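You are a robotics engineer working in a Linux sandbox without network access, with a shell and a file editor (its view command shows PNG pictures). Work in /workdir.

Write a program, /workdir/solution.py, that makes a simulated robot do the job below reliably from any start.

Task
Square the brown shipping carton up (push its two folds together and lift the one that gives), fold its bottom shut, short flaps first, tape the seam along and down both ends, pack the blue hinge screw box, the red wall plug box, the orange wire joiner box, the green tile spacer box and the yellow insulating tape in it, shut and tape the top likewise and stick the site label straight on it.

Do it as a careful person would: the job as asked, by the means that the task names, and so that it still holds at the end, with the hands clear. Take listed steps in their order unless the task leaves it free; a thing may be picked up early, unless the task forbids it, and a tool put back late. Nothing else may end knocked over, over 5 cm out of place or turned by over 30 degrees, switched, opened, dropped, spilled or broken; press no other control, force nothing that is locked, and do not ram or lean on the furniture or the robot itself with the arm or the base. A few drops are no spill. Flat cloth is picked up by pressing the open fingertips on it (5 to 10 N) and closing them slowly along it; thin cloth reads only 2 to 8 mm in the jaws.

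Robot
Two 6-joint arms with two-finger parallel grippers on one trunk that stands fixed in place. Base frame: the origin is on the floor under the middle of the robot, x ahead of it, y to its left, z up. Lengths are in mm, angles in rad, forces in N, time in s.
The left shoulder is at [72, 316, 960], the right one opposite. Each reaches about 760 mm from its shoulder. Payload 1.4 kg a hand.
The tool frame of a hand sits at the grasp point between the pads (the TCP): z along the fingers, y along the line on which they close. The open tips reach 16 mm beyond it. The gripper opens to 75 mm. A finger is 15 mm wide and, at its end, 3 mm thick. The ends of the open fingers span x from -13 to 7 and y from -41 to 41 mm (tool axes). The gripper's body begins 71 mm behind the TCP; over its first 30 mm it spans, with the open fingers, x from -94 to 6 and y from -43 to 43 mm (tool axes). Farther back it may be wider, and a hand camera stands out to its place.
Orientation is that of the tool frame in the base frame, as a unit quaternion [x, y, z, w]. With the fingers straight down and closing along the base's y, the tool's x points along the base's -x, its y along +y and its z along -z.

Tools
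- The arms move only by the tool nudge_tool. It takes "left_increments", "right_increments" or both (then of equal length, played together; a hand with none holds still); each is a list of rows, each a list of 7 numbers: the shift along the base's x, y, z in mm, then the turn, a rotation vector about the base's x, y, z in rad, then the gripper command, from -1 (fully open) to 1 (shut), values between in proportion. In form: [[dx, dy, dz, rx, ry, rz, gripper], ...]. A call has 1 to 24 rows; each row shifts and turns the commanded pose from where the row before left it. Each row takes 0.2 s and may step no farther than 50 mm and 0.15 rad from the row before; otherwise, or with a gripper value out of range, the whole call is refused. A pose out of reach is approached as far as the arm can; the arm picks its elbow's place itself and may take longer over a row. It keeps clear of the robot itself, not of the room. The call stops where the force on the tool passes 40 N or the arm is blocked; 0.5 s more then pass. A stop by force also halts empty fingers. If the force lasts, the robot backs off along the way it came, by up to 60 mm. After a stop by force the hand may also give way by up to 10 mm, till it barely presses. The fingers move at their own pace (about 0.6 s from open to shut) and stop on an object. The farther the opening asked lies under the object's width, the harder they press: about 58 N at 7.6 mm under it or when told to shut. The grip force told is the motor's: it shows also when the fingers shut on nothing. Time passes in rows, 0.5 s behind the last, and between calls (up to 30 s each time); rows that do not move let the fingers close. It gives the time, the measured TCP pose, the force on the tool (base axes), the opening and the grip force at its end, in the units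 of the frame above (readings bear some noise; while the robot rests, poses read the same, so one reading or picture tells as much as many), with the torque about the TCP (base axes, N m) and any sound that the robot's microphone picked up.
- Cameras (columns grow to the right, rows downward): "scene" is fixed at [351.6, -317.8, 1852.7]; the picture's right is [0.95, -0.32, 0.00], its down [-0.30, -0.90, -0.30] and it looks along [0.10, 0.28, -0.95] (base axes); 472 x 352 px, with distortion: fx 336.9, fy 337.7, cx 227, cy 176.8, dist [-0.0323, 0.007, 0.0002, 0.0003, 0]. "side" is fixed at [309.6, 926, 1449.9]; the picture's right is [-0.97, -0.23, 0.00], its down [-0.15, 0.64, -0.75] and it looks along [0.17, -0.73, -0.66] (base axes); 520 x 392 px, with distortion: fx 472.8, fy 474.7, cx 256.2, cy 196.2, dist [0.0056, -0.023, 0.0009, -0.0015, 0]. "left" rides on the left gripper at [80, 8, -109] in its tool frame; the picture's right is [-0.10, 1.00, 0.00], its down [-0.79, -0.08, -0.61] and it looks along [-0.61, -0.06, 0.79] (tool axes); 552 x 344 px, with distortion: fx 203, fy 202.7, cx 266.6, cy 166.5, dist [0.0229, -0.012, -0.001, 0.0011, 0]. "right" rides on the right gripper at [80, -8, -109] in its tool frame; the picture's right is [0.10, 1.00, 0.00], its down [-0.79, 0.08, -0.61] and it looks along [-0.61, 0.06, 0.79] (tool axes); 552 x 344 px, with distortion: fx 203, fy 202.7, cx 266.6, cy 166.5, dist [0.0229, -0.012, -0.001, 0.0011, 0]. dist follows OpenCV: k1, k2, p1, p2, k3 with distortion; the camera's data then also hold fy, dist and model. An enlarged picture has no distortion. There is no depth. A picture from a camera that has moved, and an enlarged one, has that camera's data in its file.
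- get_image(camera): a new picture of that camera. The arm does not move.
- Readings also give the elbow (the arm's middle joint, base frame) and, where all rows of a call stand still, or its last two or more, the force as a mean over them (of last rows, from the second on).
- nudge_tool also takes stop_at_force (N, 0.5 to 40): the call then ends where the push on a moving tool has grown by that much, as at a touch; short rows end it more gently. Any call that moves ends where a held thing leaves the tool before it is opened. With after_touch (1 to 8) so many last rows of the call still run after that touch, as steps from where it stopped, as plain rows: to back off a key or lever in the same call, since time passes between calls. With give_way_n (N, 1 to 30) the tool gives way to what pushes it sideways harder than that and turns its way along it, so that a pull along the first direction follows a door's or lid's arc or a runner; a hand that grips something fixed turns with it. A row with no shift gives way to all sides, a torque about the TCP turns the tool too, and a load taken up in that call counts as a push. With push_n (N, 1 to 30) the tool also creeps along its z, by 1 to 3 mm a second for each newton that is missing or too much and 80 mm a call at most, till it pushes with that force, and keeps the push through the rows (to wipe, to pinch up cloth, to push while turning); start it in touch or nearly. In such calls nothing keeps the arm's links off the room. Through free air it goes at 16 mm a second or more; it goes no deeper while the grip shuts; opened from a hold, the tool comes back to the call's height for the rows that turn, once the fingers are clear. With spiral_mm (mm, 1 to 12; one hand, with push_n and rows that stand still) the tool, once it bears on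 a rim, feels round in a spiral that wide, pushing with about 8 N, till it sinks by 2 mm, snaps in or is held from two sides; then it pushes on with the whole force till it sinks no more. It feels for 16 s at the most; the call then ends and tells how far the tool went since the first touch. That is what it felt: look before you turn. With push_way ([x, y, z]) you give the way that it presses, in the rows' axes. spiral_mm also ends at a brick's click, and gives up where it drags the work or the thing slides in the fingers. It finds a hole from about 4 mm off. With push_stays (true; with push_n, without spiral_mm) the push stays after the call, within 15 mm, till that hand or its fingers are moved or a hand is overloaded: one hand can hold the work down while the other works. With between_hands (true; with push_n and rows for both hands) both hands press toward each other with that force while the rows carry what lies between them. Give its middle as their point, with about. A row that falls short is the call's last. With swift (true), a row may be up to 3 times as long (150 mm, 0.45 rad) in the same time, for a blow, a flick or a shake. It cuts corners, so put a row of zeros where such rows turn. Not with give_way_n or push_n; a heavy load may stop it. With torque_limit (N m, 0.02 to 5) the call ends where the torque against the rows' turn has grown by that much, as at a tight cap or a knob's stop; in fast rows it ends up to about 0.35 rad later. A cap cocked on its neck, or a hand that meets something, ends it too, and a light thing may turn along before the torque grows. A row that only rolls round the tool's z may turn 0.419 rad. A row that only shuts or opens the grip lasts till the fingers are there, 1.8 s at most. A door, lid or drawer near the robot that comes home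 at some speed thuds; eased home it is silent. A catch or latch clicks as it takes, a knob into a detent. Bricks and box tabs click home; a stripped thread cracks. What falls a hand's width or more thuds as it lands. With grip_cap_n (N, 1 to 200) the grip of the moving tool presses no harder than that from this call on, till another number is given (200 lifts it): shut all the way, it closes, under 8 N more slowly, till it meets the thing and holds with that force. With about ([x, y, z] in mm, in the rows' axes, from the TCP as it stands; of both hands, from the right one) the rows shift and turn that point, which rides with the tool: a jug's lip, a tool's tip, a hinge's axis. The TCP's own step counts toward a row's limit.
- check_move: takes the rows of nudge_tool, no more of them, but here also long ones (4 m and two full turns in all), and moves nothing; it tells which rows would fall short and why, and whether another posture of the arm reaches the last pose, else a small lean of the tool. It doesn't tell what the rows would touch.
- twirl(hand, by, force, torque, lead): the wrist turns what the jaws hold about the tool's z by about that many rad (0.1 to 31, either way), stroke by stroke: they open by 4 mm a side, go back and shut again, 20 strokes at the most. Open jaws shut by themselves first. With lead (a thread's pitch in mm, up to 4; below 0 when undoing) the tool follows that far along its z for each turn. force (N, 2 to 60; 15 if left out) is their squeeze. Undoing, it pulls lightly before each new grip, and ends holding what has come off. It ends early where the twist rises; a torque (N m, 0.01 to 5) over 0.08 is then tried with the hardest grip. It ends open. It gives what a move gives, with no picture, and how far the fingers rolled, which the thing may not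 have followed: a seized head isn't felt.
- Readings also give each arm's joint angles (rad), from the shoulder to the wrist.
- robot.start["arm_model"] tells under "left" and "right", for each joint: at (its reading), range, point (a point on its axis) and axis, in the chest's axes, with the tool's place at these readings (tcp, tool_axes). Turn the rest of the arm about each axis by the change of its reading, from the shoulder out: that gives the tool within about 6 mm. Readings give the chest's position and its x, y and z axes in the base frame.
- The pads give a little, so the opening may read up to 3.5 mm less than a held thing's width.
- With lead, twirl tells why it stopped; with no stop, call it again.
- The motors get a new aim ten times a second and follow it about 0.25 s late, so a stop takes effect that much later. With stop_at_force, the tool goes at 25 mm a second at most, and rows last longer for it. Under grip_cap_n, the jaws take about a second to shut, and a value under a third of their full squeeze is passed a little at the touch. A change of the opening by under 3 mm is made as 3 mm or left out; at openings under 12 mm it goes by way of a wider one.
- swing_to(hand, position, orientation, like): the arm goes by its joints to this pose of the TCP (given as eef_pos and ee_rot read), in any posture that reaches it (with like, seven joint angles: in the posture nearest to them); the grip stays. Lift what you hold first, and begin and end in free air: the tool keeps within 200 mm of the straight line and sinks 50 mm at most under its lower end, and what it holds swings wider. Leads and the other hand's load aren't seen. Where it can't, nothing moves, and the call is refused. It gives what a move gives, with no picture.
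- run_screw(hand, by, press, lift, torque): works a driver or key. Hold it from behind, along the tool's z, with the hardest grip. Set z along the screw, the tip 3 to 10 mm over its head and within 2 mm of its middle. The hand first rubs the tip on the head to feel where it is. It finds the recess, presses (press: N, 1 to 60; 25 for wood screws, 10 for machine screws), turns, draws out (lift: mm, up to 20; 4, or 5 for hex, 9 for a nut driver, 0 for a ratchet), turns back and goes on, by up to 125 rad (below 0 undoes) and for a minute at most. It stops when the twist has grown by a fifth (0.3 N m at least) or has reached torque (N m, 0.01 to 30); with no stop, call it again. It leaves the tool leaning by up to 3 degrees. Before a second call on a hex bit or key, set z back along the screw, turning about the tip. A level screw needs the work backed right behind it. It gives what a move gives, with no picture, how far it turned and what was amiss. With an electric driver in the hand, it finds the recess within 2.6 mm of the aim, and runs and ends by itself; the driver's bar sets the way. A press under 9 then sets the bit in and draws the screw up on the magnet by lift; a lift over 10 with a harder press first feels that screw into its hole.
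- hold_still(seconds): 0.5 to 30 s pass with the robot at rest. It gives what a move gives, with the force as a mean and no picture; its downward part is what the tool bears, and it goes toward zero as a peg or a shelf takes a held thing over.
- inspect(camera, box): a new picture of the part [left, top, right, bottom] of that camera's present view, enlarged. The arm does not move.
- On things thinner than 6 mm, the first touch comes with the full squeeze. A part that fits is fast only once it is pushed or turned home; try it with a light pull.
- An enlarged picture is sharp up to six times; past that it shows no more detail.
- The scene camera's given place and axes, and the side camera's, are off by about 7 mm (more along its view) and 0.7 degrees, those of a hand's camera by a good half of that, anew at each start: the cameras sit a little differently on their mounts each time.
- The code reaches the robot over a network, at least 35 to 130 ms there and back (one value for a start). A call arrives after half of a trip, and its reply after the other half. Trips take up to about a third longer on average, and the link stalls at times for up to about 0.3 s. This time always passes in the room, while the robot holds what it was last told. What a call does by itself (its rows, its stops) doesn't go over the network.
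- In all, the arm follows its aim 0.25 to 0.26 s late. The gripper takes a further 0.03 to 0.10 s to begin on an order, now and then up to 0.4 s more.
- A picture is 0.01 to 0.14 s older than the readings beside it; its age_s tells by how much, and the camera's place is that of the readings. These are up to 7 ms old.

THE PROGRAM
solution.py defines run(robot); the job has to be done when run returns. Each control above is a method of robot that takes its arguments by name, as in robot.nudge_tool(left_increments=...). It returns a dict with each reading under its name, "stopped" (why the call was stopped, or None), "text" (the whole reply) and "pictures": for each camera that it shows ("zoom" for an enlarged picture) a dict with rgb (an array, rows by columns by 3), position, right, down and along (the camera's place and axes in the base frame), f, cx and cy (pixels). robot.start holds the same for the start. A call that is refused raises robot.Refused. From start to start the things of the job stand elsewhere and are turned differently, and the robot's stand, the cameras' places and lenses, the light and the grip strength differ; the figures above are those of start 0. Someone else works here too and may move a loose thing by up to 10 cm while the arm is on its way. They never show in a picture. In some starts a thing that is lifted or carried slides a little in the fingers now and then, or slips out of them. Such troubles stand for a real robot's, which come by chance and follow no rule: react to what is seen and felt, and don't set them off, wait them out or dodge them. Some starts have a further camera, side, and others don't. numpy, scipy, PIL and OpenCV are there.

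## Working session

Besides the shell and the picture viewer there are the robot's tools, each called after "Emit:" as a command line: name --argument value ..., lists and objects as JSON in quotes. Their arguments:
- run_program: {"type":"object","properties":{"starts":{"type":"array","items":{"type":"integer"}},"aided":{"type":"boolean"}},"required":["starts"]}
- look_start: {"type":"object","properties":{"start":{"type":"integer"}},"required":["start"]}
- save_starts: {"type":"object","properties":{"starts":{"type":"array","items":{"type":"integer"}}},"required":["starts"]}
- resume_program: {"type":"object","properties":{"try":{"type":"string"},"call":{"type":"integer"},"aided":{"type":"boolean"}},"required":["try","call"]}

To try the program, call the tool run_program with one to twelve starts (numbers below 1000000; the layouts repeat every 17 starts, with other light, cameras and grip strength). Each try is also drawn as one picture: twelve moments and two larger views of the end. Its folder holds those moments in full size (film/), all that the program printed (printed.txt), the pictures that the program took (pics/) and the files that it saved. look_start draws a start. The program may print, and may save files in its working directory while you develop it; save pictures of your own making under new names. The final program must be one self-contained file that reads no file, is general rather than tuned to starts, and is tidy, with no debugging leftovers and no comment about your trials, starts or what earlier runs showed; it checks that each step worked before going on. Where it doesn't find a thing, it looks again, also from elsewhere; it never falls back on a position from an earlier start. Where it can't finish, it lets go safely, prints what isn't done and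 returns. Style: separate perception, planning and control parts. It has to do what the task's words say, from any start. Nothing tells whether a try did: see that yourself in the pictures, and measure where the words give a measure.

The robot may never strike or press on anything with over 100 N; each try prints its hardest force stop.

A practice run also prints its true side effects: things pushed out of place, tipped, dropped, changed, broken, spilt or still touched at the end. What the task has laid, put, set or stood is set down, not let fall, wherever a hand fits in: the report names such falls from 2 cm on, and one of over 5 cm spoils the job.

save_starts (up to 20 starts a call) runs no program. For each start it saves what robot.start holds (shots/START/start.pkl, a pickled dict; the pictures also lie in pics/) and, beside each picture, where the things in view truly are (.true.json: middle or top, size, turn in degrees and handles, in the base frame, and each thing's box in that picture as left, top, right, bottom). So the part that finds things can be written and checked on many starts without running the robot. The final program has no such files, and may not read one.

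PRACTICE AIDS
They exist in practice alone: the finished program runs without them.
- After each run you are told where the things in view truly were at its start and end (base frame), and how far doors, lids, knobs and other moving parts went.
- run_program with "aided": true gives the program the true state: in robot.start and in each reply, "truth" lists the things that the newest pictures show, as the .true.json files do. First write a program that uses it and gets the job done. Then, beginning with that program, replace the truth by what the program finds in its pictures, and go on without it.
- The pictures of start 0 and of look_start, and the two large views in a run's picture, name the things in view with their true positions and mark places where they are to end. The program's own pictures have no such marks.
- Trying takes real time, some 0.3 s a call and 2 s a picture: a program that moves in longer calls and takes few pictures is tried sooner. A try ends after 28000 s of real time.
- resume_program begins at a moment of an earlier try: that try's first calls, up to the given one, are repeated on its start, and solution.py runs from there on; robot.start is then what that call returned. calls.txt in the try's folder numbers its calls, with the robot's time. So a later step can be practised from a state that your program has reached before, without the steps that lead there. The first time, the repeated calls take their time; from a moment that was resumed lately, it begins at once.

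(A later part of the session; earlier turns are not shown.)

```bash
cd /workdir && cat src/a_geom.py src/b_arms.py src/c_camera.py
```

```text
import functools
import math
import re
import numpy as np
import cv2
from scipy.optimize import least_squares
from scipy.spatial.distance import cdist
from scipy.spatial.transform import Rotation

# ======================================================================================
# Geometry
# ======================================================================================
X, Y, Z = np.eye(3)
rad, deg = math.radians, math.degrees


def vec(*v):
    return np.array(v, float)


def unit(v):
    v = np.asarray(v, float)
    return v / max(np.linalg.norm(v), 1e-12)


def norm(v):
    return float(np.linalg.norm(v))


def wrap(a, period=2 * math.pi):
    return (a + period / 2) % period - period / 2


def rot(axis, angle):
    return cv2.Rodrigues(unit(axis) * angle)[0]


def exp_rot(rv):
    return cv2.Rodrigues(np.array(rv, float))[0]


def log_rot(R):
    return Rotation.from_matrix(R).as_rotvec()


class Pose:
    """A rigid frame: position p (mm) and axes R (columns)."""

    def __init__(self, p=(0, 0, 0), R=None):
        self.p = np.array(p, float)
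        self.R = np.eye(3) if R is None else np.array(R, float)

    def __mul__(self, other):
        if isinstance(other, Pose):
            return Pose(self.p + self.R @ other.p, self.R @ other.R)
        return np.asarray(other, float) @ self.R.T + self.p

    def inv(self):
        return Pose(-self.R.T @ self.p, self.R.T)

    def moved(self, d):
        return Pose(self.p + d, self.R)

    def turned(self, R, about):
        return Pose(about + R @ (self.p - about), R @ self.R)

    def blend(self, other, t):
        return Pose(self.p + t * (other.p - self.p), exp_rot(t * log_rot(other.R @ self.R.T)) @ self.R)

    def angle_to(self, other):
        return norm(log_rot(other.R @ self.R.T))

    @property
    def yaw(self):
        return math.atan2(self.R[1, 0], self.R[0, 0])


def flat_pose(x, y, z, yaw):
    return Pose((x, y, z), rot(Z, yaw))


def tool_axes(along, camera_side):
    """Tool axes with the fingers pointing `along` and the hand camera toward `camera_side`."""
    z = unit(along)
    x = unit(np.asarray(camera_side, float) - z * np.dot(camera_side, z))
    return np.column_stack([x, np.cross(z, x), z])


# ======================================================================================
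# Arm kinematics (six joints: yaw, three pitches, wrist yaw, roll)
# ======================================================================================
SIDE = {'left': 1.0, 'right': -1.0}
HANDS = ('left', 'right')
JOINT_LOW = vec(-2.58309, -1.53589, 0.03491, -1.53589, 0.03491, -2.05949)
JOINT_HIGH = vec(3.01942, 2.05949, 3.05433, 1.53589, 3.10669, 2.05949)
UPPER_ARM, FOREARM, FOREARM_BEND = 264.0, math.hypot(245, 60), math.atan2(60, 245)
WRIST_LINK, TCP_FROM_WRIST = 74.0, vec(44.0, 0, 166.3)
TOOL_AT_ZERO = np.array([[0., 0, 1], [0, 1, 0], [-1, 0, 0]])


def arm_base(hand):
    return vec(60, 300 * SIDE[hand], 960)


def arm_frames(hand, q):
    """Shoulder, elbow, wrist-pitch and wrist-centre points, and the tool pose, at joints q."""
    s = SIDE[hand]
    R = rot(Z, -s * q[0])
    shoulder = arm_base(hand) + R @ vec(20, 0, 0)
    R = R @ rot(Y, q[1])
    elbow = shoulder + R @ vec(0, 0, UPPER_ARM)
    R = R @ rot(Y, q[2] - math.pi / 2)
    pitch = elbow + R @ vec(245, 0, 60)
    R = R @ rot(Y, q[3])
    wrist = pitch + R @ vec(WRIST_LINK, 0, 0)
    R = R @ rot(Z, s * (q[4] - math.pi / 2)) @ rot(X, -s * q[5]) @ TOOL_AT_ZERO
    return shoulder, elbow, pitch, wrist, Pose(wrist + R @ TCP_FROM_WRIST, R)


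def solve_arm(hand, pose):
    """Joint angles for a tool pose, and the margin to the nearest joint end (negative: out of reach)."""
    s = SIDE[hand]
    w = pose.p - pose.R @ TCP_FROM_WRIST - arm_base(hand)
    yaw = math.atan2(w[1], w[0])
    cy, sy = math.cos(yaw), math.sin(yaw)
    M = np.array([[cy, sy, 0], [-sy, cy, 0], [0, 0, 1]]) @ pose.R @ TOOL_AT_ZERO.T
    swing = math.asin(max(-1.0, min(1.0, M[1, 0])))
    pitch = math.atan2(-M[2, 0], M[0, 0])
    roll = math.atan2(-M[1, 2], M[1, 1])
    r = math.hypot(w[0], w[1]) - 20 - WRIST_LINK * math.cos(pitch)
    h = w[2] + WRIST_LINK * math.sin(pitch)
    c = (r * r + h * h - UPPER_ARM ** 2 - FOREARM ** 2) / (2 * UPPER_ARM * FOREARM)
    bend = math.acos(max(-1.0, min(1.0, c)))
    shoulder = math.atan2(r, h) - math.atan2(FOREARM * math.sin(bend), UPPER_ARM + FOREARM * math.cos(bend))
    elbow = bend + FOREARM_BEND
    q = vec(-s * yaw, shoulder, elbow, wrap(pitch - shoulder - elbow + math.pi / 2), math.pi / 2 + s * swing, -s * roll)
    margin = min(np.min(q - JOINT_LOW), np.min(JOINT_HIGH - q), bend - 0.12 if c < 1 else -0.12 - (c - 1))
    return q, float(margin)


JOINT_STIFFNESS = vec(80, 80, 80, 10, 10, 10)  # N m / rad


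def joint_axes(hand, q):
    """A point on each joint's axis, and the axis."""
    s = SIDE[hand]
    shoulder, elbow, pitch, wrist, tool = arm_frames(hand, q)
    base = rot(Z, -s * q[0])
    across = base @ Y
    swing = s * (base @ rot(Y, q[1] + q[2] + q[3] - math.pi / 2) @ Z)
    points = np.array([arm_base(hand), shoulder, elbow, pitch, wrist, wrist])
    return points, np.array([-s * Z, across, across, across, swing, -s * tool.R[:, 2]])


def point_jacobian(hand, q, point):
    """Motion of a point on the tool (m) for each joint (rad), 3 x 6."""
    points, axes = joint_axes(hand, q)
    return np.cross(axes, point - points).T / 1000


def pressing(hand, pose, loads):
    """The aim that makes the soft arm rest at `pose` while it exerts the (force, point) loads."""
    q = solve_arm(hand, pose)[0]
    torque = sum(point_jacobian(hand, q, point).T @ np.asarray(force, float) for force, point in loads)
    return arm_frames(hand, q + torque / JOINT_STIFFNESS)[4]


# ======================================================================================
# Control: moving the arms
# ======================================================================================
OPEN, SHUT = -1.0, 1.0


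def opening(mm):
    """Gripper command for an opening in mm."""
    return float(np.clip(1 - 2 * mm / 75.0, -1, 1))


class Arms:
    """Keeps track of the commanded poses and turns paths of poses into calls of nudge_tool."""

    def __init__(self, robot):
        self.robot = robot
        self.reply = robot.start
        self.aim = {h: self.read(h) for h in HANDS}
        self.grip = {h: opening(self.width(h)) for h in HANDS}

    def read(self, hand):
        r = self.reply
        return Pose(r[hand + '_eef_pos'], Rotation.from_quat(r[hand + '_ee_rot']).as_matrix())

    def width(self, hand):
        return self.reply[hand + '_grip_width']

    def force(self, hand):
        return np.array(self.reply.get(hand + '_mean force', self.reply[hand + '_wrist_force']), float)

    def joints(self, hand):
        return np.delete(np.array(self.reply[hand + '_joint angles'], float), 2)

    def rest(self, seconds=0.5):
        self.reply = self.robot.hold_still(seconds=seconds)

    def play(self, paths, grips=None, loose=False, **options):
        """Play one pose per row for each hand in `paths`; returns why it stopped, or None.

        With `loose`, the fingers only guide a thing, so that losing touch with it ends nothing.
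        """
        count, first = len(next(iter(paths.values()))), 0
        while first < count:
            rows, last = {}, min(first + 24, count)
            for hand, path in paths.items():
                rows[hand + '_increments'] = []
                for i in range(first, last):
                    if grips and hand in grips:
                        self.grip[hand] = grips[hand][i]
                    shift, turn = path[i].p - self.aim[hand].p, log_rot(path[i].R @ self.aim[hand].R.T)
                    shift, turn = shift * min(1, 49.9 / max(norm(shift), 1)), turn * min(1, 0.149 / max(norm(turn), 0.1))
                    rows[hand + '_increments'].append([round(float(v), 5) for v in (*shift, *turn, self.grip[hand])])
                    self.aim[hand] = Pose(self.aim[hand].p + shift, exp_rot(turn) @ self.aim[hand].R)
            self.reply = self.robot.nudge_tool(**rows, **options)
            why = self.reply['stopped']
            short = [h for h in paths if h + ' hand out of reach' in self.reply['text']]
            for hand in paths if why else short:
                self.aim[hand] = self.read(hand)
            if why and loose and 'left the tool' in why:
                last = min(first + int(re.search(r'in row (\d+)', self.reply['text']).group(1)), count - 1)
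                loose = last > first
            elif why or short:
                return why or 'fell short'
            first = last
        return None

    def move(self, left=None, right=None, step=30.0, turn=0.13, **options):
        """Go through poses on straight lines; with both hands, their poses are reached together."""
        goals = {h: g if isinstance(g, list) else [g] for h, g in (('left', left), ('right', right)) if g is not None}
        legs = max(len(g) for g in goals.values())
        paths = {h: [] for h in goals}
        at = {h: self.aim[h] for h in goals}
        for k in range(legs):
            to = {h: g[min(k, len(g) - 1)] for h, g in goals.items()}
            n = max(max(norm(to[h].p - at[h].p) / step, at[h].angle_to(to[h]) / turn) for h in goals)
            n = max(1, math.ceil(n - 1e-6))
            for h in goals:
                paths[h] += [at[h].blend(to[h], (i + 1) / n) for i in range(n)]
            at = to
        return self.play(paths, **options)

    def go(self, hand, goal, **options):
        return self.move(**{hand: goal}, **options)

    def set_grip(self, rows=1, cap=None, loose=False, **grips):
        options = {'loose': loose} if cap is None else {'loose': loose, 'grip_cap_n': cap}
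        return self.play({h: [self.aim[h]] * rows for h in grips}, {h: [g] * rows for h, g in grips.items()}, **options)


# ======================================================================================
# Perception: cameras
# ======================================================================================
TABLE_Z = 740.0


class View:
    """A picture with the pinhole camera that took it."""

    def __init__(self, picture):
        self.rgb = np.ascontiguousarray(picture['rgb'])
        axes = np.column_stack([picture['right'], picture['down'], picture['along']])
        self.pose = Pose(picture['position'], Rotation.from_matrix(axes).as_matrix())
        self.K = np.array([[picture['f'], 0, picture['cx']], [0, picture.get('fy', picture['f']), picture['cy']], [0, 0, 1.]])
        self.dist = np.array(picture.get('dist', np.zeros(5)), float)
        self.size = self.rgb.shape[1::-1]

    def project(self, points):
        c = self.pose.inv() * np.asarray(points, float)
        depth = np.maximum(c[..., 2], 1e-3)
        x, y = np.clip(c[..., 0] / depth, -9, 9), np.clip(c[..., 1] / depth, -9, 9)
        k1, k2, p1, p2 = self.dist[:4]
        r2 = np.minimum(x * x + y * y, 2.8)
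        g = 1 + k1 * r2 + k2 * r2 * r2
        u = x * g + 2 * p1 * x * y + p2 * (r2 + 2 * x * x)
        v = y * g + p1 * (r2 + 2 * y * y) + 2 * p2 * x * y
        return np.stack([self.K[0, 0] * u + self.K[0, 2], self.K[1, 1] * v + self.K[1, 2]], -1)

    def normalised(self, pixels):
        pixels = np.asarray(pixels, float)
        return cv2.undistortPoints(pixels.reshape(-1, 1, 2), self.K, self.dist).reshape(pixels.shape)

    def rays(self, pixels):
        n = self.normalised(pixels)
        return np.concatenate([n, np.ones(n.shape[:-1] + (1,))], -1) @ self.pose.R.T

    def on_level(self, pixels, z):
        d = self.rays(pixels)
        return self.pose.p + d * ((z - self.pose.p[2]) / d[..., 2])[..., None]

    def inside(self, pixels, margin=0):
        return np.all((pixels >= margin) & (pixels <= np.array(self.size) - 1 - margin), -1)

    def sample(self, points, image=None):
        """Colours at a 2-D array of points in space."""
        uv = self.project(points).astype(np.float32)
        return cv2.remap(self.rgb if image is None else image, uv[..., 0], uv[..., 1], cv2.INTER_LINEAR)
```

```bash
cd /workdir && cat src/d_clear.py src/e_model.py src/f_route.py src/z_dev.py mk.sh
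```

```text
# ======================================================================================
# Planning: clearance between the arms and the room
# ======================================================================================
class Box:
    """An obstacle: a box of the given size round a pose."""

    def __init__(self, pose, size):
        self.pose, self.half = pose, np.array(size, float) / 2

    def distance(self, points):
        d = np.abs((points - self.pose.p) @ self.pose.R) - self.half
        return np.linalg.norm(np.maximum(d, 0), axis=-1) + np.minimum(d.max(-1), 0)


class Boxes:
    """Many boxes, measured against in one go."""

    def __init__(self, boxes):
        self.R = np.array([b.pose.R for b in boxes])
        self.p = np.array([b.pose.p for b in boxes])[:, None]
        self.half = np.array([b.half for b in boxes])[:, None]

    def clearance(self, balls):
        d = np.abs((balls[:, :3] - self.p) @ self.R) - self.half
        return float((np.sqrt((np.maximum(d, 0) ** 2).sum(-1)) + np.minimum(d.max(-1), 0) - balls[:, 3]).min())


def beads(a, b, radius, gap):
    """Balls (x, y, z, radius) along a line."""
    a, b = np.asarray(a, float), np.asarray(b, float)
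    t = np.linspace(0, 1, max(2, math.ceil(norm(b - a) / gap) + 1))[:, None]
    return np.column_stack([a + t * (b - a), np.full(len(t), float(radius))])


@functools.lru_cache(maxsize=None)
def hand_balls(width):
    """Balls that outline the hand in its tool frame, at an opening in mm."""
    parts = []
    for s in (-1, 1):
        inner, outer = s * (width / 2 + 1.5), s * (width / 2 + 25)
        for tip, root in (((4, inner, 14), (4, inner, -68)), ((4, inner, 14), (4, outer, -60)),
                          ((-9, inner, 14), (-25, inner, -22)), ((-25, inner, -22), (-88, inner, -66)),
                          ((-9, inner, 14), (-40, outer, -62)), ((4, outer, -62), (-88, outer, -66))):
            parts.append(beads(tip, root, 1.5, 9))
        parts += [beads((-4, s * 33, -84), (-84, s * 33, -84), 12, 16)]
    parts += [beads((x, -17, -84), (x, 17, -84), 12, 17) for x in (-4, -84)]
    parts += [beads((-44, 0, -110), (-44, 0, -166), 33, 20), beads((0, 0, -135), (80, 0, -130), 8, 12),
              beads((88, -8, -124), (88, 8, -124), 20, 16)]
    return np.vstack(parts)


def link_balls(hand, q):
    shoulder, elbow, pitch, wrist, _ = arm_frames(hand, q)
    motor = wrist + 55 * SIDE[hand] * joint_axes(hand, q)[1][4]
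    return np.vstack([beads(shoulder + 0.3 * (elbow - shoulder), elbow, 42, 45), beads(elbow, pitch, 40, 40),
                      beads(pitch, motor, 38, 35), beads(wrist, motor, 34, 30)])


def placed(balls, pose):
    return np.column_stack([pose * balls[:, :3], balls[:, 3]])


def clearance(balls, boxes):
    return min((float((b.distance(balls[:, :3]) - balls[:, 3]).min()) for b in boxes), default=999.0)


def gap_between(a, b):
    return float((cdist(a[:, :3], b[:, :3]) - a[:, 3:] - b[:, 3]).min())


TABLE = Box(Pose((600, 0, TABLE_Z - 50)), (900, 2000, 100))
TRUNK = [Box(Pose((60, 0, 870)), (160, 800, 100)), Box(Pose((40, 0, 1100)), (100, 100, 500))]


# ======================================================================================
# The things of the job
# ======================================================================================
CARD = 3.5                            # thickness of the board
HALF_L, HALF_W = 121.75, 86.75        # from the carton's middle to the mid-planes of its walls
LONG_HINGE, SHORT_HINGE = 51.0, 47.0  # from the carton's middle to the flap creases
FLAP = 86.0


def carton_boxes(pose, upper=(0, 0), lower=(0, 0)):
    """Walls and flaps of the squared carton (x along the seam); flap angles are (short, long)."""
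    boxes = []
    for out, half, span, hinge, k in ((X, HALF_L, HALF_W, SHORT_HINGE, 0), (Y, HALF_W, HALF_L, LONG_HINGE, 1)):
        for n in (out, -out):
            axes = np.column_stack([n, np.cross(Z, n), Z])
            boxes.append(Box(pose * Pose(n * half, axes), (CARD, 2 * span, 2 * hinge)))
            for up, angle in ((1, upper[k]), (-1, lower[k])):
                R = axes @ rot(Y, -up * angle)
                boxes.append(Box(pose * Pose(n * half + up * hinge * Z + R @ (up * FLAP / 2 * Z), R), (CARD, 2 * span - 8, FLAP)))
    return boxes


# ======================================================================================
# Planning: free routes in joint space
# ======================================================================================
class Blocked(Exception):
    """A step of the job can't be done."""


LEVER = vec(520, 520, 420, 280, 200, 90)  # mm that the hand moves, at most, for 1 rad of each joint
SWING_LIMIT = rad(84)
ROUTE_LOW, ROUTE_HIGH = vec(-1.4, -1, 0.45, -1.44, 0.3, -1.96), vec(1.4, 1.5, 2.7, 1.44, 2.84, 1.96)


def reach_margin(hand, pose):
    """Joint angles for a pose, and how far (rad) they are from any end or from the wrist's dead point."""
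    q, margin = solve_arm(hand, pose)
    return q, min(margin, SWING_LIMIT - abs(q[4] - math.pi / 2))


class Space:
    """What one arm, with the given outline of its hand, has to keep clear of."""

    def __init__(self, hand, outline, boxes, other_arm=None):
        self.hand, self.outline, self.other_arm = hand, outline, other_arm
        self.boxes = Boxes(list(boxes) + TRUNK + [TABLE])

    def balls(self, q):
        return np.vstack([placed(self.outline, arm_frames(self.hand, q)[4]), link_balls(self.hand, q)])

    def clearance(self, q):
        balls = self.balls(q)
        room = self.boxes.clearance(balls)
        return room if self.other_arm is None else min(room, gap_between(balls, self.other_arm))

    def fits(self, pose, margin, room):
        q, spare = reach_margin(self.hand, pose)
        return spare >= margin and self.clearance(q) >= room

    def route(self, start, goal, wanted=25.0):
        """Joint waypoints from start to goal; near a tight end the route only has to gain room."""
        ends = [(q, self.clearance(q)) for q in (start, goal)]
        rng = np.random.default_rng(1)

        def length(a, b):
            return norm((a - b) * LEVER)

        def reach(a, b):
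            """The share of the straight way from a to b that is free."""
            t, last, whole = 0.0, 0.0, max(length(a, b), 1e-6)
            while last < 1:
                q = a + t * (b - a)
                spare = self.clearance(q) - min([wanted] + [c - 2 + 0.05 * length(q, e) for e, c in ends])
                if spare < 0:
                    break
                t, last = min(1.0, t + max(8.0, 0.6 * spare) / whole), t
            return last

        def grow(tree, target):
            """Extend the tree's nearest branch toward the target; True when it gets there."""
            branch = tree[int(np.argmin(np.linalg.norm((np.array([b[-1] for b in tree]) - target) * LEVER, axis=1)))]
            share = reach(branch[-1], target)
            if share > 0:
                tree.append(branch + [branch[-1] + (share if share == 1 else 0.8 * share) * (target - branch[-1])])
            return share == 1

        def shortened(path):
            for _ in range(120):
                i, j = sorted(rng.integers(0, len(path) - 1, 2))
                whole = rng.random() < 0.5
                a, b = (path[i], path[j + 1]) if whole else (path[k] + rng.random() * (path[k + 1] - path[k]) for k in (i, j))
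                if i < j and reach(a, b) == 1:
                    path = path[:i + 1] + ([] if whole else [a, b]) + path[j + 1:]
            return path

        if reach(start, goal) == 1:
            return [goal]
        trees = [[[start]], [[goal]]]
        for turn in range(3000):
            own, other = trees[turn % 2], trees[1 - turn % 2]
            centre = own[rng.integers(len(own))][-1] if rng.random() < 0.6 else start + rng.random() * (goal - start)
            target = centre + rng.normal(size=6) * rng.uniform(20, 130) / LEVER.clip(250)
            grow(own, np.clip(target, ROUTE_LOW, ROUTE_HIGH))
            if grow(other, own[-1][-1]):
                return shortened(trees[0][-1] + trees[1][-1][-2::-1])[1:]
        raise Blocked('no free way for the %s arm' % self.hand)

    def poses(self, start, goal):
        """The route as tool poses, about a row apart."""
        out = []
        for q in self.route(start, goal):
            a, b = arm_frames(self.hand, start)[4], arm_frames(self.hand, q)[4]
            n = math.ceil(max(norm(a.p - b.p) / 36, a.angle_to(b) / 0.12, np.abs(q - start).max() / 0.14, 1))
            out += [arm_frames(self.hand, start + (q - start) * (i + 1) / n)[4] for i in range(n)]
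            start = q
        return out


# ---- development helpers (never part of the final program) ----
import json, pickle, traceback
np.set_printoptions(precision=1, suppress=True, linewidth=200)
_LOG = open('log.txt', 'w')
def log(*a):
    print(*a, file=_LOG); _LOG.flush()

class Spy:
    """Wraps the robot, logging each call and keeping the newest truth."""
    def __init__(self, robot):
        self._r = robot; self.start = robot.start; self.Refused = robot.Refused
        self.n = 0; self.truth = {}; self.shots = 0; self.last = robot.start; self.hist = []; self.cams = dict(robot.start.get('pictures', {}))
        self._take(robot.start)
    def _take(self, r):
        for t in r.get('truth', []):
            self.truth[t['name'].replace('brown shipping ', '')] = dict(t, n=self.n)
    def __getattr__(self, name):
        f = getattr(self._r, name)
        def call(**kw):
            r = f(**kw); self.n += 1; self._take(r)
            self.hist.append((self.n, name, kw, {k: v for k, v in r.items() if k != 'pictures'}))
            if 'left_eef_pos' in r:
                self.last = r
                extra = [l for l in r['text'].split('\n') if not l.startswith(('left_', 'right_', 'chest', 'time_s')) and 'joints allow' not in l]
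                s = ''
                for h in ('left', 'right'):
                    s += ' %s %s F%s w%.1f' % (h[0].upper(), np.array(r[h + '_eef_pos']), np.array(r.get(h + '_mean force', r[h + '_wrist_force'])), r[h + '_grip_width'])
                log('  #%d t%.0f %s%s' % (self.n, r['time_s'], name[:5], s), *extra)
            return r
        return call
    def cam(self, name):
        if name not in self.cams: self.cams[name] = self.get_image(camera=name)['pictures'][name]
        return self.cams[name]
    def dump(self):
        pickle.dump(self.hist, open('hist.pkl', 'wb'))
    def carton(self, tag=''):
        s = []
        for k, t in sorted(self.truth.items()):
            if t['n'] != self.n: continue
            if k == 'carton': s.insert(0, 'carton %s yaw %s tilt %s' % (t['centre'], t['yaw'], t['tilt']))
            elif 'now' in t: s.append('%s=%g' % (''.join(w[0] for w in k.split()[1:]), t['now']))
        log('CARTON', tag, ' '.join(s))
    def snap(self, name, cam='scene', at=None, size=500):
        """Picture of a camera; with `at`, enlarged round that point to show `size` mm."""
        if at is None:
            p = self.get_image(camera=cam)['pictures'][cam]
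        else:
            c = self.cam(cam) if cam in ('scene', 'side') else self.get_image(camera=cam)['pictures'][cam]; h, w = c['rgb'].shape[:2]
            d = np.array(at, float) - c['position']; z = d @ c['along']
            u = c['cx'] + c['f'] * (d @ c['right']) / z; v = c['cy'] + c['f'] * (d @ c['down']) / z
            a = min(c['f'] * size / z / 2, w / 2 - 1); b = a * h / w
            u = np.clip(u, a, w - a); v = np.clip(v, b, h - b)
            p = self.inspect(camera=cam, box=[int(u - a), int(v - b), int(u + a), int(v + b)])['pictures']['zoom']
        self.shots += 1
        cv2.imwrite('s%03d_%s_%s.png' % (self.shots, name, cam), p['rgb'][..., ::-1])
        pickle.dump((p, {k: v for k, v in self.last.items() if k != 'pictures'}, dict(self.truth)), open('s%03d_%s_%s.pkl' % (self.shots, name, cam), 'wb'))
        return p

def dev_run(robot, body):
    spy = Spy(robot)
    try:
        body(spy)
    except Exception:
        log(traceback.format_exc()); print(traceback.format_exc().splitlines()[-1])
    spy.dump()

def resume(r, run, call):
    """Arms with the aims that they had after that call of an earlier try."""
    import glob
    A = Arms(r)
    H = pickle.load(open(glob.glob('/workdir/runs/%03d_*/hist.pkl' % run)[0], 'rb'))
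    base = H[0][1] if H[0][0] == 0 else None
    if base is None:
        st = pickle.load(open('/workdir/shots/8/start.pkl', 'rb'))
        base = ({h: (np.array(st[h + '_eef_pos']), Rotation.from_quat(st[h + '_ee_rot']).as_matrix()) for h in HANDS}, {h: -1 for h in HANDS})
    aim = {h: Pose(*base[0][h]) for h in HANDS}; grip = dict(base[1])
    for e in H:
        if e[0] == 0 or e[0] > call: continue
        n, name, kw, rep = e
        for h in HANDS:
            rows = kw.get(h + '_increments', []) if name == 'nudge_tool' else []
            for row in rows:
                aim[h] = Pose(aim[h].p + row[:3], exp_rot(row[3:6]) @ aim[h].R); grip[h] = row[6]
            if rows and (rep['stopped'] or h + ' hand out of reach' in rep['text']):
                aim[h] = Pose(rep[h + '_eef_pos'], Rotation.from_quat(rep[h + '_ee_rot']).as_matrix())
    A.aim, A.grip = aim, grip
    r.hist = [e for e in H if e[0] <= call]; r.n = call
    return A

def fresh(r):
    A = Arms(r)
    r.hist.append((0, ({h: (A.aim[h].p, A.aim[h].R) for h in HANDS}, dict(A.grip))))
    return A
#!/bin/bash
# usage: mk.sh exp/file.py  -> solution.py = library + dev helpers + experiment
cd /workdir; cat src/[a-y]_*.py src/z_dev.py exp/common.py exp/lib1.py "$1" > solution.py
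printf '\n\ndef run(robot):\n    dev_run(robot, body)\n' >> solution.py
python3 -m py_compile solution.py
```

```bash
cd /workdir && cat exp/common.py exp/lib1.py
```

```text
TIP=vec(-2,0,16)
def tip_pose(p,along,cam=-X):
    R=tool_axes(along,cam); return Pose(np.array(p,float)-R@TIP,R)
def tp(h,p,along,F=(0,0,0),cam=-X):
    P=tip_pose(p,along,cam); return pressing(h,P,[(F,P*TIP)])
def settle(A,h,goal,n=3,tol=0.7):
    for i in range(n):
        m=A.read(h); e=goal.p-m.p
        if norm(e)<tol: break
        A.go(h,A.aim[h].moved(e))
def touch_z(A,h,p,along,cam=-X,F=2.5):
    A.go(h,tp(h,p,along,(0,0,-F),cam),step=4)
    return (A.read(h)*TIP)
def fwd(pitch,az=0):
    a=vec(math.cos(rad(pitch))*math.cos(rad(az)),math.cos(rad(pitch))*math.sin(rad(az)),-math.sin(rad(pitch)))
    c=vec(-math.sin(rad(pitch))*math.cos(rad(az)),-math.sin(rad(pitch))*math.sin(rad(az)),-math.cos(rad(pitch)))
    return tool_axes(a,c)
def gun_in_hand(r,A,tag='',hand='right'):
    g=r.truth['red tape gun']; T=A.read(hand).inv()
    h=T*np.array(g['handles'][0]); c=T*np.array(g['centre'])
    log('GUN',tag,'age',r.n-g['n'],'centre',g['centre'],'tilt',g['tilt'],'low',g['foot_top_z'][0],'in hand: handle',h,'phi %.0f'%deg(math.atan2(h[0]-c[0],c[2]-h[2])),'c-h',c-h)
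ROLLER=vec(235,-33,0); GCOM=vec(115,15,0)
def held(phi,h):
    F=vec(-math.sin(rad(phi)),0,math.cos(rad(phi))); return Pose(h,np.column_stack([F,Y,np.cross(F,Y)]))
def gunpose(p,m,tau):
    tau=rad(tau); F=-Z*math.cos(tau)-m*math.sin(tau); Rr=m*math.cos(tau)-Z*math.sin(tau)
    R=np.column_stack([F,-Rr,np.cross(F,-Rr)]); return Pose(np.array(p,float)-R@ROLLER,R)
def gun_aim(H,p,m,tau,F=(0,0,0)):
    G=gunpose(p,m,tau); return pressing('right',G*H.inv(),[(Z*3.9,G*GCOM),(F,G*ROLLER)])
OTHER={'left':'right','right':'left'}
def arm_balls(A,h,extra=None):
    B=[placed(hand_balls(round(A.width(h))),A.read(h)),link_balls(h,A.joints(h))]
    if extra is not None: B.append(placed(extra,A.read(h)))
    return np.vstack(B)
def travel(A,h,goal,boxes,extra=None,oextra=None,comp=None):
    q1,m=reach_margin(h,goal)
    if m<0: raise Blocked('out of reach %s %s %.2f'%(h,goal.p,m))
    o=hand_balls(round(A.width(h)))
    if extra is not None: o=np.vstack([o,extra])
    S=Space(h,o,boxes,arm_balls(A,OTHER[h],oextra))
    q0=A.joints(h); log('   travel',h,'clear %.0f -> %.0f margin %.2f'%(S.clearance(q0),S.clearance(q1),m))
    P=S.poses(q0,q1)
    if comp: P=[comp(p) for p in P]
    return A.go(h,P,step=48,turn=0.145)
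def things8():
    B=[Box(flat_pose(x,y,z,rad(a)),s) for x,y,z,a,s in((334,324,759,128,(90,52,38)),(338,191,760,36,(110,70,40)),(647,234,758,154,(75,48,36)),(455,246,757,-9,(85,54,34)),(480,332,749,0,(56,56,19)),(410,-515,777,-90,(120,140,76)))]
    return B+[Box(Pose((860,-100,900)),(200,500,340))]
GUN8=Box(flat_pose(494,-391,769,rad(2)),(307,125,58))
def true_carton(r):
    """Pose of the squared carton from the truth (x: toward the left wall, z: toward the top)."""
    T=r.truth; n=T['carton']['n']; P=[];Q=[]
    M={'carton':('centre',(0,-HALF_W,0)),'carton back wall':('centre',(0,HALF_W,0)),'carton left wall':('centre',(HALF_L,0,0)),'carton right wall':('centre',(-HALF_L,0,0)),'carton inside':('top',(0,0,-45))}
    for a,u in(('front',(0,-HALF_W,LONG_HINGE)),('back',(0,HALF_W,LONG_HINGE)),('left',(HALF_L,0,SHORT_HINGE)),('right',(-HALF_L,0,SHORT_HINGE))):
        M['carton %s top flap'%a]=('pivot',u); M['carton %s bottom flap'%a]=('pivot',(u[0],u[1],-u[2]))
    for k,(f,u) in M.items():
        if k in T and T[k]['n']==r.n and k!='carton inside': P.append(T[k][f]); Q.append(u)
    P=np.array(P,float);Q=np.array(Q,float)
    R=Rotation.align_vectors(P-P.mean(0),Q-Q.mean(0))[0].as_matrix(); C=Pose(P.mean(0)-R@Q.mean(0),R)
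    if len(P)>=6:
        M=np.linalg.lstsq(np.c_[Q,np.ones(len(Q))],P,rcond=None)[0]; C.u,C.v=unit(M[0]),unit(M[1]); C.shear=deg(math.asin(C.u@C.v))
    else: C.u,C.v,C.shear=R[:,0],R[:,1],0
    log('TRUE carton shear %.0f'%C.shear,C.p,'x',100*R[:,0],'z',100*R[:,2],'n',len(P),'res %.1f'%np.abs(C*Q-P).max())
    return C
def gun_balls():
    B=[beads((-60,0,0),(60,0,0),13,12),beads((235,-33,-20),(235,-33,20),12,10),beads((215,-25,-27),(70,0,-27),6,12)]
    for a in np.arange(0,360,24):
        for z in(-14,14): B.append([[136+43*math.cos(rad(a)),25+43*math.sin(rad(a)),z,14]])
    return np.vstack(B)
SV=((450,-30,870),700)
def look(r,name): r.snap(name,'side',*SV); r.carton(); return true_carton(r)
def pinch_pose(h,C,P,gam,lam=35,rho=0):
    s=SIDE[h]; inward=-s*C.R[:,0]*np.sign(C.R[1,0]); f=np.cross(-s*inward,Z); side=f*math.cos(rad(gam))-Z*math.sin(rad(gam))
    a=inward*math.cos(rad(lam))+side*math.sin(rad(lam))
    R=tool_axes(a,-inward)@rot(Z,s*rad(rho))
    return Pose(P-inward*(HALF_L+CARD/2+1)-R@vec(3 if rho else -3,0,16),R),inward
def quarter(r,A,C,closed,dest,off,F=7,g0=22,lam=33,rho=180,w=44,others=None):
    pp=lambda h,C,P,g:pinch_pose(h,C,P,g,lam,rho)
    boxes=things8()+[GUN8]+carton_boxes(C,lower=(rad(90),rad(90)) if closed else (0,0))
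    com=np.array(off,float); P=C*com
    pre={}; A.set_grip(left=opening(w),right=opening(w))
    for h in HANDS:
        T,i=pp(h,C,P,g0); travel(A,h,T.moved(-i*25),boxes); pre[h]=(T,i)
    A.move(**{h:pressing(h,T,[(i*F,T*TIP)]) for h,(T,i) in pre.items()},step=5)
    look(r,'pinch')
    corners=np.array([[0,y,z] for y in(-88.5,88.5) for z in(-53 if closed else -137,137)])
    yaw=math.atan2(C.R[1,0],C.R[0,0])-math.pi/2
    def at(th,lift,t):
        R=rot(Z,-yaw*t)@rot(C.R[:,0],rad(th))@C.R
        D=Pose((0,0,0),R); low=(D*corners)[:,2].min()
        xy=C.p[:2]+(np.array(dest)-C.p[:2])*t
        return Pose((xy[0],xy[1],740-low+lift),R)
    def go(Ds,gams,dz=0,**k):
        path={h:[] for h in HANDS}
        for D,g in zip(Ds,gams):
            for h in HANDS:
                T,i=pp(h,D,D*com,g); path[h].append(pressing(h,T,[(i*F+Z*dz,T*TIP)]))
        log('margins',[round(min(reach_margin(h,T)[1] for T in path[h]),2) for h in HANDS])
        A.move(**path,step=12,turn=0.07)
    ts=np.linspace(0,1,9)
    go([at(90*t,15,t) for t in ts],g0+90*ts,0.6); look(r,'90')
    end=at(90,0,1); go([end],[g0+90],-1)
    rel={h:pp(h,end,end*com,g0+90) for h in HANDS}
    A.move(**{h:T.moved(-i*30) for h,(T,i) in rel.items()},step=6)
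    return look(r,'free')
def pitched(p,yaw=0): return rot(Z,yaw)@rot(Y,rad(p))@TOOL_AT_ZERO
def room(h,T,boxes,w):
    q,m=reach_margin(h,T)
    if m<0: return m,-99
    B=np.vstack([placed(hand_balls(w),T),link_balls(h,q)])
    return m,clearance(B,boxes+TRUNK+[TABLE])

def flap_turn(r,A,C,closed,dest,h='left',psi=-40,tilt=22,along=15):
    up=-np.sign(C.R[0,2]); side=np.sign(C.R[2,1]); yaw=math.atan2(C.R[1,0],C.R[0,0])-math.pi/2; s=SIDE[h]
    a=vec(math.sin(rad(psi))*s,0,-up*math.cos(rad(psi))); c=-s*X
    hinge=vec(0,side*HALF_W,up*LONG_HINGE)
    def hand(D,bend,back=0):
        T=Pose((s*along,side*HALF_W,up*(LONG_HINGE+FLAP-14+back)),tool_axes(a,c))
        return D*T.turned(rot(X,rad(bend)),hinge)
    boxes=things8()+[GUN8]+carton_boxes(C,lower=(rad(90),rad(90)) if closed else (0,0))
    A.set_grip(**{h:opening(50)})
    G=hand(C,tilt); G0=Pose(hand(C,0).p+Z*5,G.R)
    travel(A,h,G0.moved(-X*50+Z*10),boxes); A.go(h,G0,step=15); look(r,'pre')
    A.play({h:[G0.blend(G,t) for t in np.linspace(0,1,5)]},{h:[SHUT]*5},grip_cap_n=20); look(r,'grip')
    corners=np.array([[0,y,z] for y in(-88.5,88.5) for z in(-53 if closed else -137,137)])
    edge=corners[np.argmax((C*corners)@(X-Z))]
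    def at(th,lift):
        t=min(1,th/60); R=rot(Z,-yaw*t)@rot(C.R[:,0],rad(th))@C.R
        E=C*edge*(1-t)+t*vec(dest[0]-88.5,dest[1],740)
        return Pose(vec(E[0],E[1],740+lift)-R@edge,R)
    for th,lift,bend in((0,15,tilt),(15,15,tilt),(30,15,tilt),(45,15,tilt),(60,15,tilt),(68,0,15),(78,0,8),(90,0,0)):
        T=hand(at(th,lift),bend); log('th',th,'margin %.2f'%reach_margin(h,T)[1],'want',at(th,lift).p)
        A.go(h,pressing(h,T,[(Z*0.8,T.p)]),step=14,turn=0.08); look(r,'t%d'%th)
    A.set_grip(rows=3,**{h:opening(30)})
    A.go(h,A.aim[h].moved(vec(-5,10,45)).turned(rot(Y,rad(-10)),A.aim[h].p))
    return look(r,'free')
def upright(x,y,flipped,yaw=0):
    R=rot(Z,yaw)@(np.column_stack([Y,X,-Z]) if flipped else np.column_stack([Y,-X,Z]))
    return Pose((x,y,877 if flipped else 793),R)
def true_up(r,A,C,dest):
    top=C.p[2]+SHORT_HINGE+FLAP-14; yaw=math.atan2(C.v[1],C.v[0])
    G={h:Pose(vec(*(C.p+SIDE[h]*HALF_L*C.u)[:2],top),pitched(70,yaw)) for h in HANDS}
    boxes=things8()+[GUN8]+carton_boxes(C)
    A.set_grip(left=opening(40),right=opening(40))
    for h in HANDS: travel(A,h,G[h].moved(vec(-15,0,48)),boxes)
    A.move(**G,step=15); A.set_grip(rows=4,cap=25,left=SHUT,right=SHUT); look(r,'gripped')
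    E={h:Pose((dest[0],dest[1]+SIDE[h]*HALF_L,top),pitched(70)) for h in HANDS}
    A.move(**{h:[G[h].moved(Z*8),E[h].moved(Z*8),E[h]] for h in HANDS},step=8,turn=0.06); look(r,'trued')
    A.set_grip(rows=3,left=opening(30),right=opening(30))
    A.move(**{h:E[h].moved(vec(-15,0,48)) for h in HANDS})
    return look(r,'free')
def s_tip(C,h,a,d,gap=2,lean=None,F=0):
    """closed tip on the outer face of the short flap at hand h's end; C.p centre, flaps up"""
    i=-SIDE[h]*Y; u=Z*math.cos(rad(a))+i*math.sin(rad(a)); n=-i*math.cos(rad(a))+Z*math.sin(rad(a))
    if lean is None: lean=np.interp(a,[0,90,135],[50,25,10])
    al=i*math.sin(rad(lean))-Z*math.cos(rad(lean))+X*0.2
    T=tip_pose(C.p+Z*SHORT_HINGE-i*HALF_L+u*d+n*gap,al,-i)
    return pressing(h,T,[(-n*F,T*TIP)])
def l_point(C,side,b,d,y,gap=3):
    """point on the outer face of a long flap (side +1 far, -1 near), and its normal"""
    i=-side*X; u=Z*math.cos(rad(b))+i*math.sin(rad(b)); n=-i*math.cos(rad(b))+Z*math.sin(rad(b))
    return C.p+Z*LONG_HINGE-i*HALF_W+u*d+n*gap+Y*y,n
def press_tip(h,p,R,F=(0,0,0),tip=vec(3,0,16)):
    T=Pose(p-R@tip,R); return pressing(h,T,[(F,p)])
def fork(C,lam,w,inside=20,depth=5,d=45,sig=65,h='left',F=(0,0,0)):
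    s=SIDE[h]; l=rad(lam); n=vec(math.cos(l),0,math.sin(l)); up=vec(-math.sin(l),0,math.cos(l))
    R=tool_axes(-s*Y*math.sin(rad(sig))-up*math.cos(rad(sig)),-up)
    tip=C.p+vec(HALF_W-inside,s*(HALF_L-d),SHORT_HINGE+CARD/2-depth)
    T=Pose(tip+n*(w/2+3)-R@vec(7,0,16),R)
    return pressing(h,T,[(F,tip)])
def hold_pose(C,y,b=90,F=0,gap=3,w=60,pitch=35,az=-45):
    R=fwd(pitch,az); far=vec(5,w/2+1.5,16); half=(R@vec(0,w/2+1.5,0))[0]
    p,n=l_point(C,1,b,HALF_W-half,y+(R@vec(0,w/2+1.5,0))[1],gap)
    T=Pose(p-R@far,R); return pressing('left',T,[(-n*F,T*vec(5,0,16) if b==90 else p)])
def frameK(C):
    u=C.u*np.sign(C.u[1]); v=C.v*np.sign(C.v[0])
    yaw=(math.atan2(u[1],u[0])-math.pi/2+math.atan2(v[1],v[0]))/2
    return flat_pose(*C.p,yaw)
def on(h,K,p,R,F=(0,0,0),tip=vec(5,0,16)):
    T=K*Pose(p-R@tip,R); return pressing(h,T,[(K.R@np.array(F,float),K*p)])
O=Pose()
def kboxes(K,up=(0,0),low=(0,0)):
    return things8()+[GUN8]+carton_boxes(K*Pose((0,0,0),rot(Z,math.pi/2)),upper=tuple(map(rad,up)),lower=tuple(map(rad,low)))
def far_tip(K,b,y=-45,gap=3,F=0,d=70):
    p,n=l_point(O,1,b,d,y,gap); return on('right',K,p,fwd(40+b/6,70)@rot(Z,rad(90)),-n*F)
def near_tip(K,b,d,y,gap=3,F=0,w=0,roll=0):
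    p,n=l_point(O,-1,b,d,y,gap); return on('left',K,p,fwd(35,-45)@rot(Z,rad(roll)),-n*F,vec(5,-w/2,16))
def forkK(K,lam,w,inside,depth,d=45,F=(0,0,0),sig=65):
    l=rad(lam); n=vec(math.cos(l),0,math.sin(l)); up=vec(-math.sin(l),0,math.cos(l))
    R=tool_axes(-Y*math.sin(rad(sig))-up*math.cos(rad(sig)),-up)
    tip=vec(HALF_W-inside,HALF_L-d,SHORT_HINGE+CARD/2-depth)
    return on('left',K,tip,R,F,vec(7,0,16)-R.T@n*(w/2+3))
def astride(K,b,w,up,d=45,lead=0):
    """fork centred on the far flap at angle b, tips `up` from the hinge"""
    p,n=l_point(O,1,b,up,HALF_L-d,0); l=rad(b+lead); u=vec(-math.sin(l),0,math.cos(l))
    return on('left',K,p,tool_axes(-Y*math.sin(rad(65))-u*math.cos(rad(65)),-u),(0,0,0),vec(7,0,16))
def do_fork(r,A,K,rest=66):
    boxes=kboxes(K,(rest,0))
    def right(a,F=0): return on('right',K,vec(-25,-HALF_L+60*math.sin(rad(a)),SHORT_HINGE+2+60*math.cos(rad(a))),fwd(50,75),(0,0,-F))
    travel(A,'right',right(rest-22),boxes)
    A.set_grip(left=opening(70))
    up=50*math.cos(rad(rest))+15
    travel(A,'left',forkK(K,15,70,28,-up,35),boxes)
    A.move(left=forkK(K,15,70,30,6,F=(0,0,-2.5)),right=[right(96,2)],step=8); look(r,'down')
    for steps in ([(18,55,30,6),(22,48,30,6),(26,42,30,6)],[(30,37,30,5),(34,32,30,4),(38,28,30,2)],[(44,22,30,-3),(50,16,30,-9),(56,12,29,-14),(63,10,28,-12)]):
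        A.play({'left':[forkK(K,*s,F=(-2,0,-2.5)) for s in steps]},{'left':[opening(s[1]) for s in steps]},loose=True); look(r,'lam%d'%steps[-1][0])
    A.go('right',[right(50),right(45).moved(vec(0,-70,50))])
    S=((52,20),(44,30),(36,40),(30,45),(27,45))
    A.play({'left':[astride(K,b,w,30) for b,w in S]},{'left':[opening(w) for b,w in S]},loose=True); look(r,'loose')
    A.go('left',astride(K,27,45,55,-25))
    return frameK(look(r,'out'))
def do_long(r,A,K):
    A.set_grip(left=SHUT); boxes=kboxes(K,(84,0))+kboxes(K,(84,27))
    travel(A,'left',near_tip(K,0,40,-45,22),boxes)
    travel(A,'right',far_tip(K,22,gap=15).moved(Z*40),boxes); A.go('right',far_tip(K,22,gap=15))
    A.move(left=near_tip(K,0,40,-45),right=far_tip(K,27),step=8); look(r,'ready')
    a0=27
    for a in (45,70,90):
        bs=np.linspace(a0,a,4)[1:]; a0=a
        A.move(right=[far_tip(K,b,F=5) for b in bs],left=[near_tip(K,0,40,-45,F=max(0,5*math.cos(rad(b))-1.5*math.sin(rad(b)))) for b in bs],step=15)
        C=look(r,'far%d'%a)
    A.move(right=far_tip(K,90,F=14),left=[near_tip(K,0,40,-45,15),near_tip(K,0,72,-15,15)],step=15); A.go('left',near_tip(K,0,72,-15),step=8)
    a0=0
    for a in (20,45,70,90):
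        bs=np.linspace(a0,a,4)[1:]; a0=a
        A.move(left=[near_tip(K,b,72-b/15,-15+b/3,F=5) for b in bs],step=15); look(r,'near%d'%a)
def bridge(K,dz,pitch=43,y=60,x=-25,F=0,az=90):
    R=tool_axes(fwd(pitch,az).T[2],Z); p=vec(x,y,SHORT_HINGE+CARD/2+dz); T=K*Pose(p-R@vec(-13,0,16),R)
    return pressing('right',T,[(-Z*F/2,K*p),(-Z*F/2,K*(p-Y*100))])
def grab_far(K,b,up=55,d=35,sig=65,Fn=0,Fu=0):
    p,n=l_point(O,1,b,up,HALF_L-d,0); u=vec(-math.sin(rad(b)),0,math.cos(rad(b)))
    return on('left',K,p,tool_axes(-Y*math.sin(rad(sig))-u*math.cos(rad(sig)),-u),-n*Fn-u*Fu,vec(0,0,16))
def bridge(K,dz,pitch=43,y=60,x=-55,F=0,az=105,lean=-10):
    R=rot(Z,rad(az-90))@rot(Y,rad(lean))@tool_axes(fwd(pitch,90).T[2],Z); p=vec(x,y,SHORT_HINGE+CARD/2+dz); T=K*Pose(p-R@vec(-13,0,16),R)
    return pressing('right',T,[(-Z*F/2,K*p),(-Z*F/2,K*(p-Y*100))])
def far_force(b,up=55,down=9):
    """normal and along-flap force so that the net push is nearly vertical"""
    Fn=350/up*min(1,0.3+b/10); return dict(Fn=Fn,Fu=min(down,Fn/max(math.tan(rad(b)),1e-3)))
def do_far(r,A,K):
    boxes=kboxes(K,(66,0)); B=lambda dz,F=0:bridge(K,dz,pitch=48,x=-47,F=F)
    A.set_grip(left=opening(34))
    travel(A,'right',B(55),boxes)
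    G=grab_far(K,0); travel(A,'left',G.moved(-G.R[:,2]*55),boxes)
    A.move(right=B(2,6),left=G,step=14); look(r,'bridge')
    A.set_grip(rows=5,cap=25,left=SHUT)
    for bs in ((3,10,18),(26,34,38)):
        A.go('left',[grab_far(K,b,**far_force(b)) for b in bs],step=12,turn=0.08); look(r,'far%d'%bs[-1])
    A.go('right',[B(50).moved(-Y*10),B(60).moved(-Y*110)]); look(r,'off')
    A.go('left',[grab_far(K,b,**far_force(b)) for b in (48,58,66)],step=12,turn=0.08); look(r,'far66')
    top=lambda b,gap,F=0:on('right',K,l_point(O,1,b,62,-30,gap)[0],fwd(55,70)@rot(Z,rad(90)),(0,0,-F))
    travel(A,'right',top(66,25),kboxes(K,(90,0))[:-12]+kboxes(K,(90,66))[-12:]); A.go('right',top(66,3,6),step=8); look(r,'tip')
    A.play({'left':[grab_far(K,66)]*3},{'left':[opening(16)]*3},loose=True)
    G=grab_far(K,66); A.go('left',G.moved(-G.R[:,2]*65),step=15); look(r,'out')
    A.go('right',[top(78,3,6),top(90,3,14)],step=10)
    return frameK(look(r,'flat'))
def do_near(r,A,K):
    A.set_grip(left=SHUT); boxes=kboxes(K,(90,0))
    travel(A,'left',near_tip(K,0,72,-5,22),boxes); A.go('left',near_tip(K,0,72,-5),step=8)
    a0=0
    for a in (20,45,70,90):
        bs=np.linspace(a0,a,4)[1:]; a0=a
        A.move(left=[near_tip(K,b,72-b/15,-5+b/3,F=5) for b in bs],step=15); look(r,'near%d'%a)
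def holdK(K,y,F,w=54,roll=0,dz=0,pitch=35,az=-45,x=0):
    R=fwd(pitch,az)@rot(Z,rad(roll))
    return on('left',K,vec(x,y,LONG_HINGE+2+dz),R,(0,0,-F),vec(7,0,16))
def take_gun(r,A,boxes,end=-12):
    G=Pose((376,-413,766),fwd(90,2))
    A.set_grip(right=opening(42)); travel(A,'right',G.moved(Z*70),boxes)
    A.go('right',G,step=12); A.set_grip(right=SHUT,cap=9,rows=4)
    P=[Pose((G.p[0]+dx,G.p[1]+10,z),fwd(pi,0)) for dx,z,pi in ((3,800,90),(10,860,85),(16,930,75),(25,990,65),(50,1060,55),(90,1070,30),(130,1080,end))]
    log([round(reach_margin('right',p)[1],2) for p in P])
    A.go('right',P,step=12,turn=0.06); A.set_grip(right=SHUT,cap=200,rows=3)
    r.snap('gun','side',(450,-400,950),600); gun_in_hand(r,A)
def palm(K,x,y,dz=0,F=0,az=-10,pitch=19,roll=90,w=60,Fx=0,Fy=0):
    R=fwd(pitch,az)@rot(Z,rad(roll)); tip=vec(-3,-np.sign(R[2,1])*(w/2+3),16)
    T=K*Pose(vec(x,y,LONG_HINGE+2+dz)-R@tip,R)
    return pressing('left',T,[(K.R@vec(Fx,Fy,-F),T*(tip-vec(0,0,15)))])
TOP=LONG_HINGE+CARD/2; END=HALF_L+CARD/2
def true_gun(r,A,H0):
    r.snap('g','side',A.read('right')*vec(120,0,50),500)
    g=r.truth['red tape gun']; h=np.array(g['handles'][0],float); c=np.array(g['centre'],float)
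    R=Rotation.align_vectors([unit(c-h),A.read('right').R[:,1]],[unit(vec(93.7,17.7,0)),Y],weights=[100,1])[0].as_matrix()
    G=Pose(h,R); H=A.read('right').inv()*G
    log('true gun age',r.n-g['n'],'roller',G*ROLLER-(r.truth['carton']['centre']+vec(86.75,-2,0)),'in hand',H*ROLLER,H.p,'phi %.1f'%deg(math.atan2(-H.R[0,0],H.R[2,0])),'tau %.1f'%deg(math.atan2(R[1,0],-R[2,0])),'tilt',g['tilt'],'yaw',g['yaw'])
    return H if norm(H.p-H0.p)<30 else H0
def gunK(K,H,y,z,tau,Fy=0,Fz=0,x=0):
    G=K*gunpose((x,y,z),-Y,tau); return pressing('right',G*H.inv(),[(Z*3.9,G*GCOM),(K.R@vec(0,Fy,Fz),G*ROLLER)])
def where(A,K,H,tag=''):
    log('   roller in K',tag,K.inv()*(A.read('right')*H*ROLLER))
def gunK(K,H,y,z,tau,Fy=0,Fz=0,x=0,az=0,lean=0):
    G=K*gunpose((x,y,z),-Y,tau).turned(rot(Z,rad(az))@rot(Y,rad(lean)),vec(x,y,z))
    return pressing('right',G*H.inv(),[(Z*3.9,G*GCOM),(K.R@vec(0,Fy,Fz),G*ROLLER)])
def put_gun(r,A,H,G0,s,boxes):
    phi=deg(math.atan2(-H.R[0,0],H.R[2,0])); pv=H*vec(-s,0,0); toe=G0*vec(245,0,-29); az=deg(G0.yaw); log('pivot in hand',pv)
    def at(th,p,dz=0,W=1.8):
        G=G0.turned(rot(G0.R[:,1],rad(th)),toe); R=fwd(p,az); c=G*vec(-s,0,0)+Z*dz
        return pressing('right',Pose(c-R@pv,R),[(Z*W,c)])
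    th0=68; p0=th0+phi
    travel(A,'right',at(th0,p0,60,3.9),boxes,extra=placed(gun_balls(),H)); true_gun(r,A,H)
    A.go('right',at(th0,p0,0),step=10); true_gun(r,A,H)
    A.set_grip(right=SHUT,cap=9,rows=3)
    for ths in ((60,52,44),(36,28,20),(12,5,0)):
        A.go('right',[at(t,90+(p0-90)*t/th0,W=1.8 if t else 0) for t in ths],step=14,turn=0.09); true_gun(r,A,H); gun_in_hand(r,A)
    A.set_grip(right=opening(42),cap=200,rows=3); A.go('right',A.aim['right'].moved(Z*90)); true_gun(r,A,H); log(r.truth['red tape gun'])
def pinch(h,K,p,F=0,gap=0,lean=22,pitch=8,Fz=0):
    s=SIDE[h]; R=fwd(pitch,-s*(90-lean))@rot(Z,rad(-s*90))
    return on(h,K,vec(p[0],s*(END+gap),p[1]),R,(0,-s*F,Fz),vec(-3,0,16))
def swing_over(r,A,K,dest,p=(-58,-11),F=5):
    boxes=kboxes(K,(90,90)); A.set_grip(left=SHUT,right=SHUT)
    for h in HANDS: travel(A,h,pinch(h,K,p,gap=30),boxes)
    A.move(**{h:pinch(h,K,p,gap=3) for h in HANDS},step=12); A.move(**{h:pinch(h,K,p,F) for h in HANDS},step=10); look(r,'pinch')
    a=K*vec(p[0],0,p[1]); b=vec(dest[0]+p[1],dest[1],740+88.5-p[0]); top=740+math.hypot(88.5-p[0],137+p[1])+12
    def go(c,yaw,tag,Fz=0.6):
        A.move(**{h:pinch(h,flat_pose(*c,yaw),(0,0),F,Fz=Fz) for h in HANDS},step=10); look(r,tag)
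    go(vec(a[0]+10,a[1],(a[2]+top)/2),K.yaw,'half'); go(vec(a[0]+40,a[1],top),K.yaw,'top'); go(vec(b[0]-25,b[1],top),0,'over'); go(b,0,'down',-0.5)
    A.move(**{h:pinch(h,flat_pose(*b,0),(0,0),gap=35) for h in HANDS},step=12)
    return look(r,'free')
```

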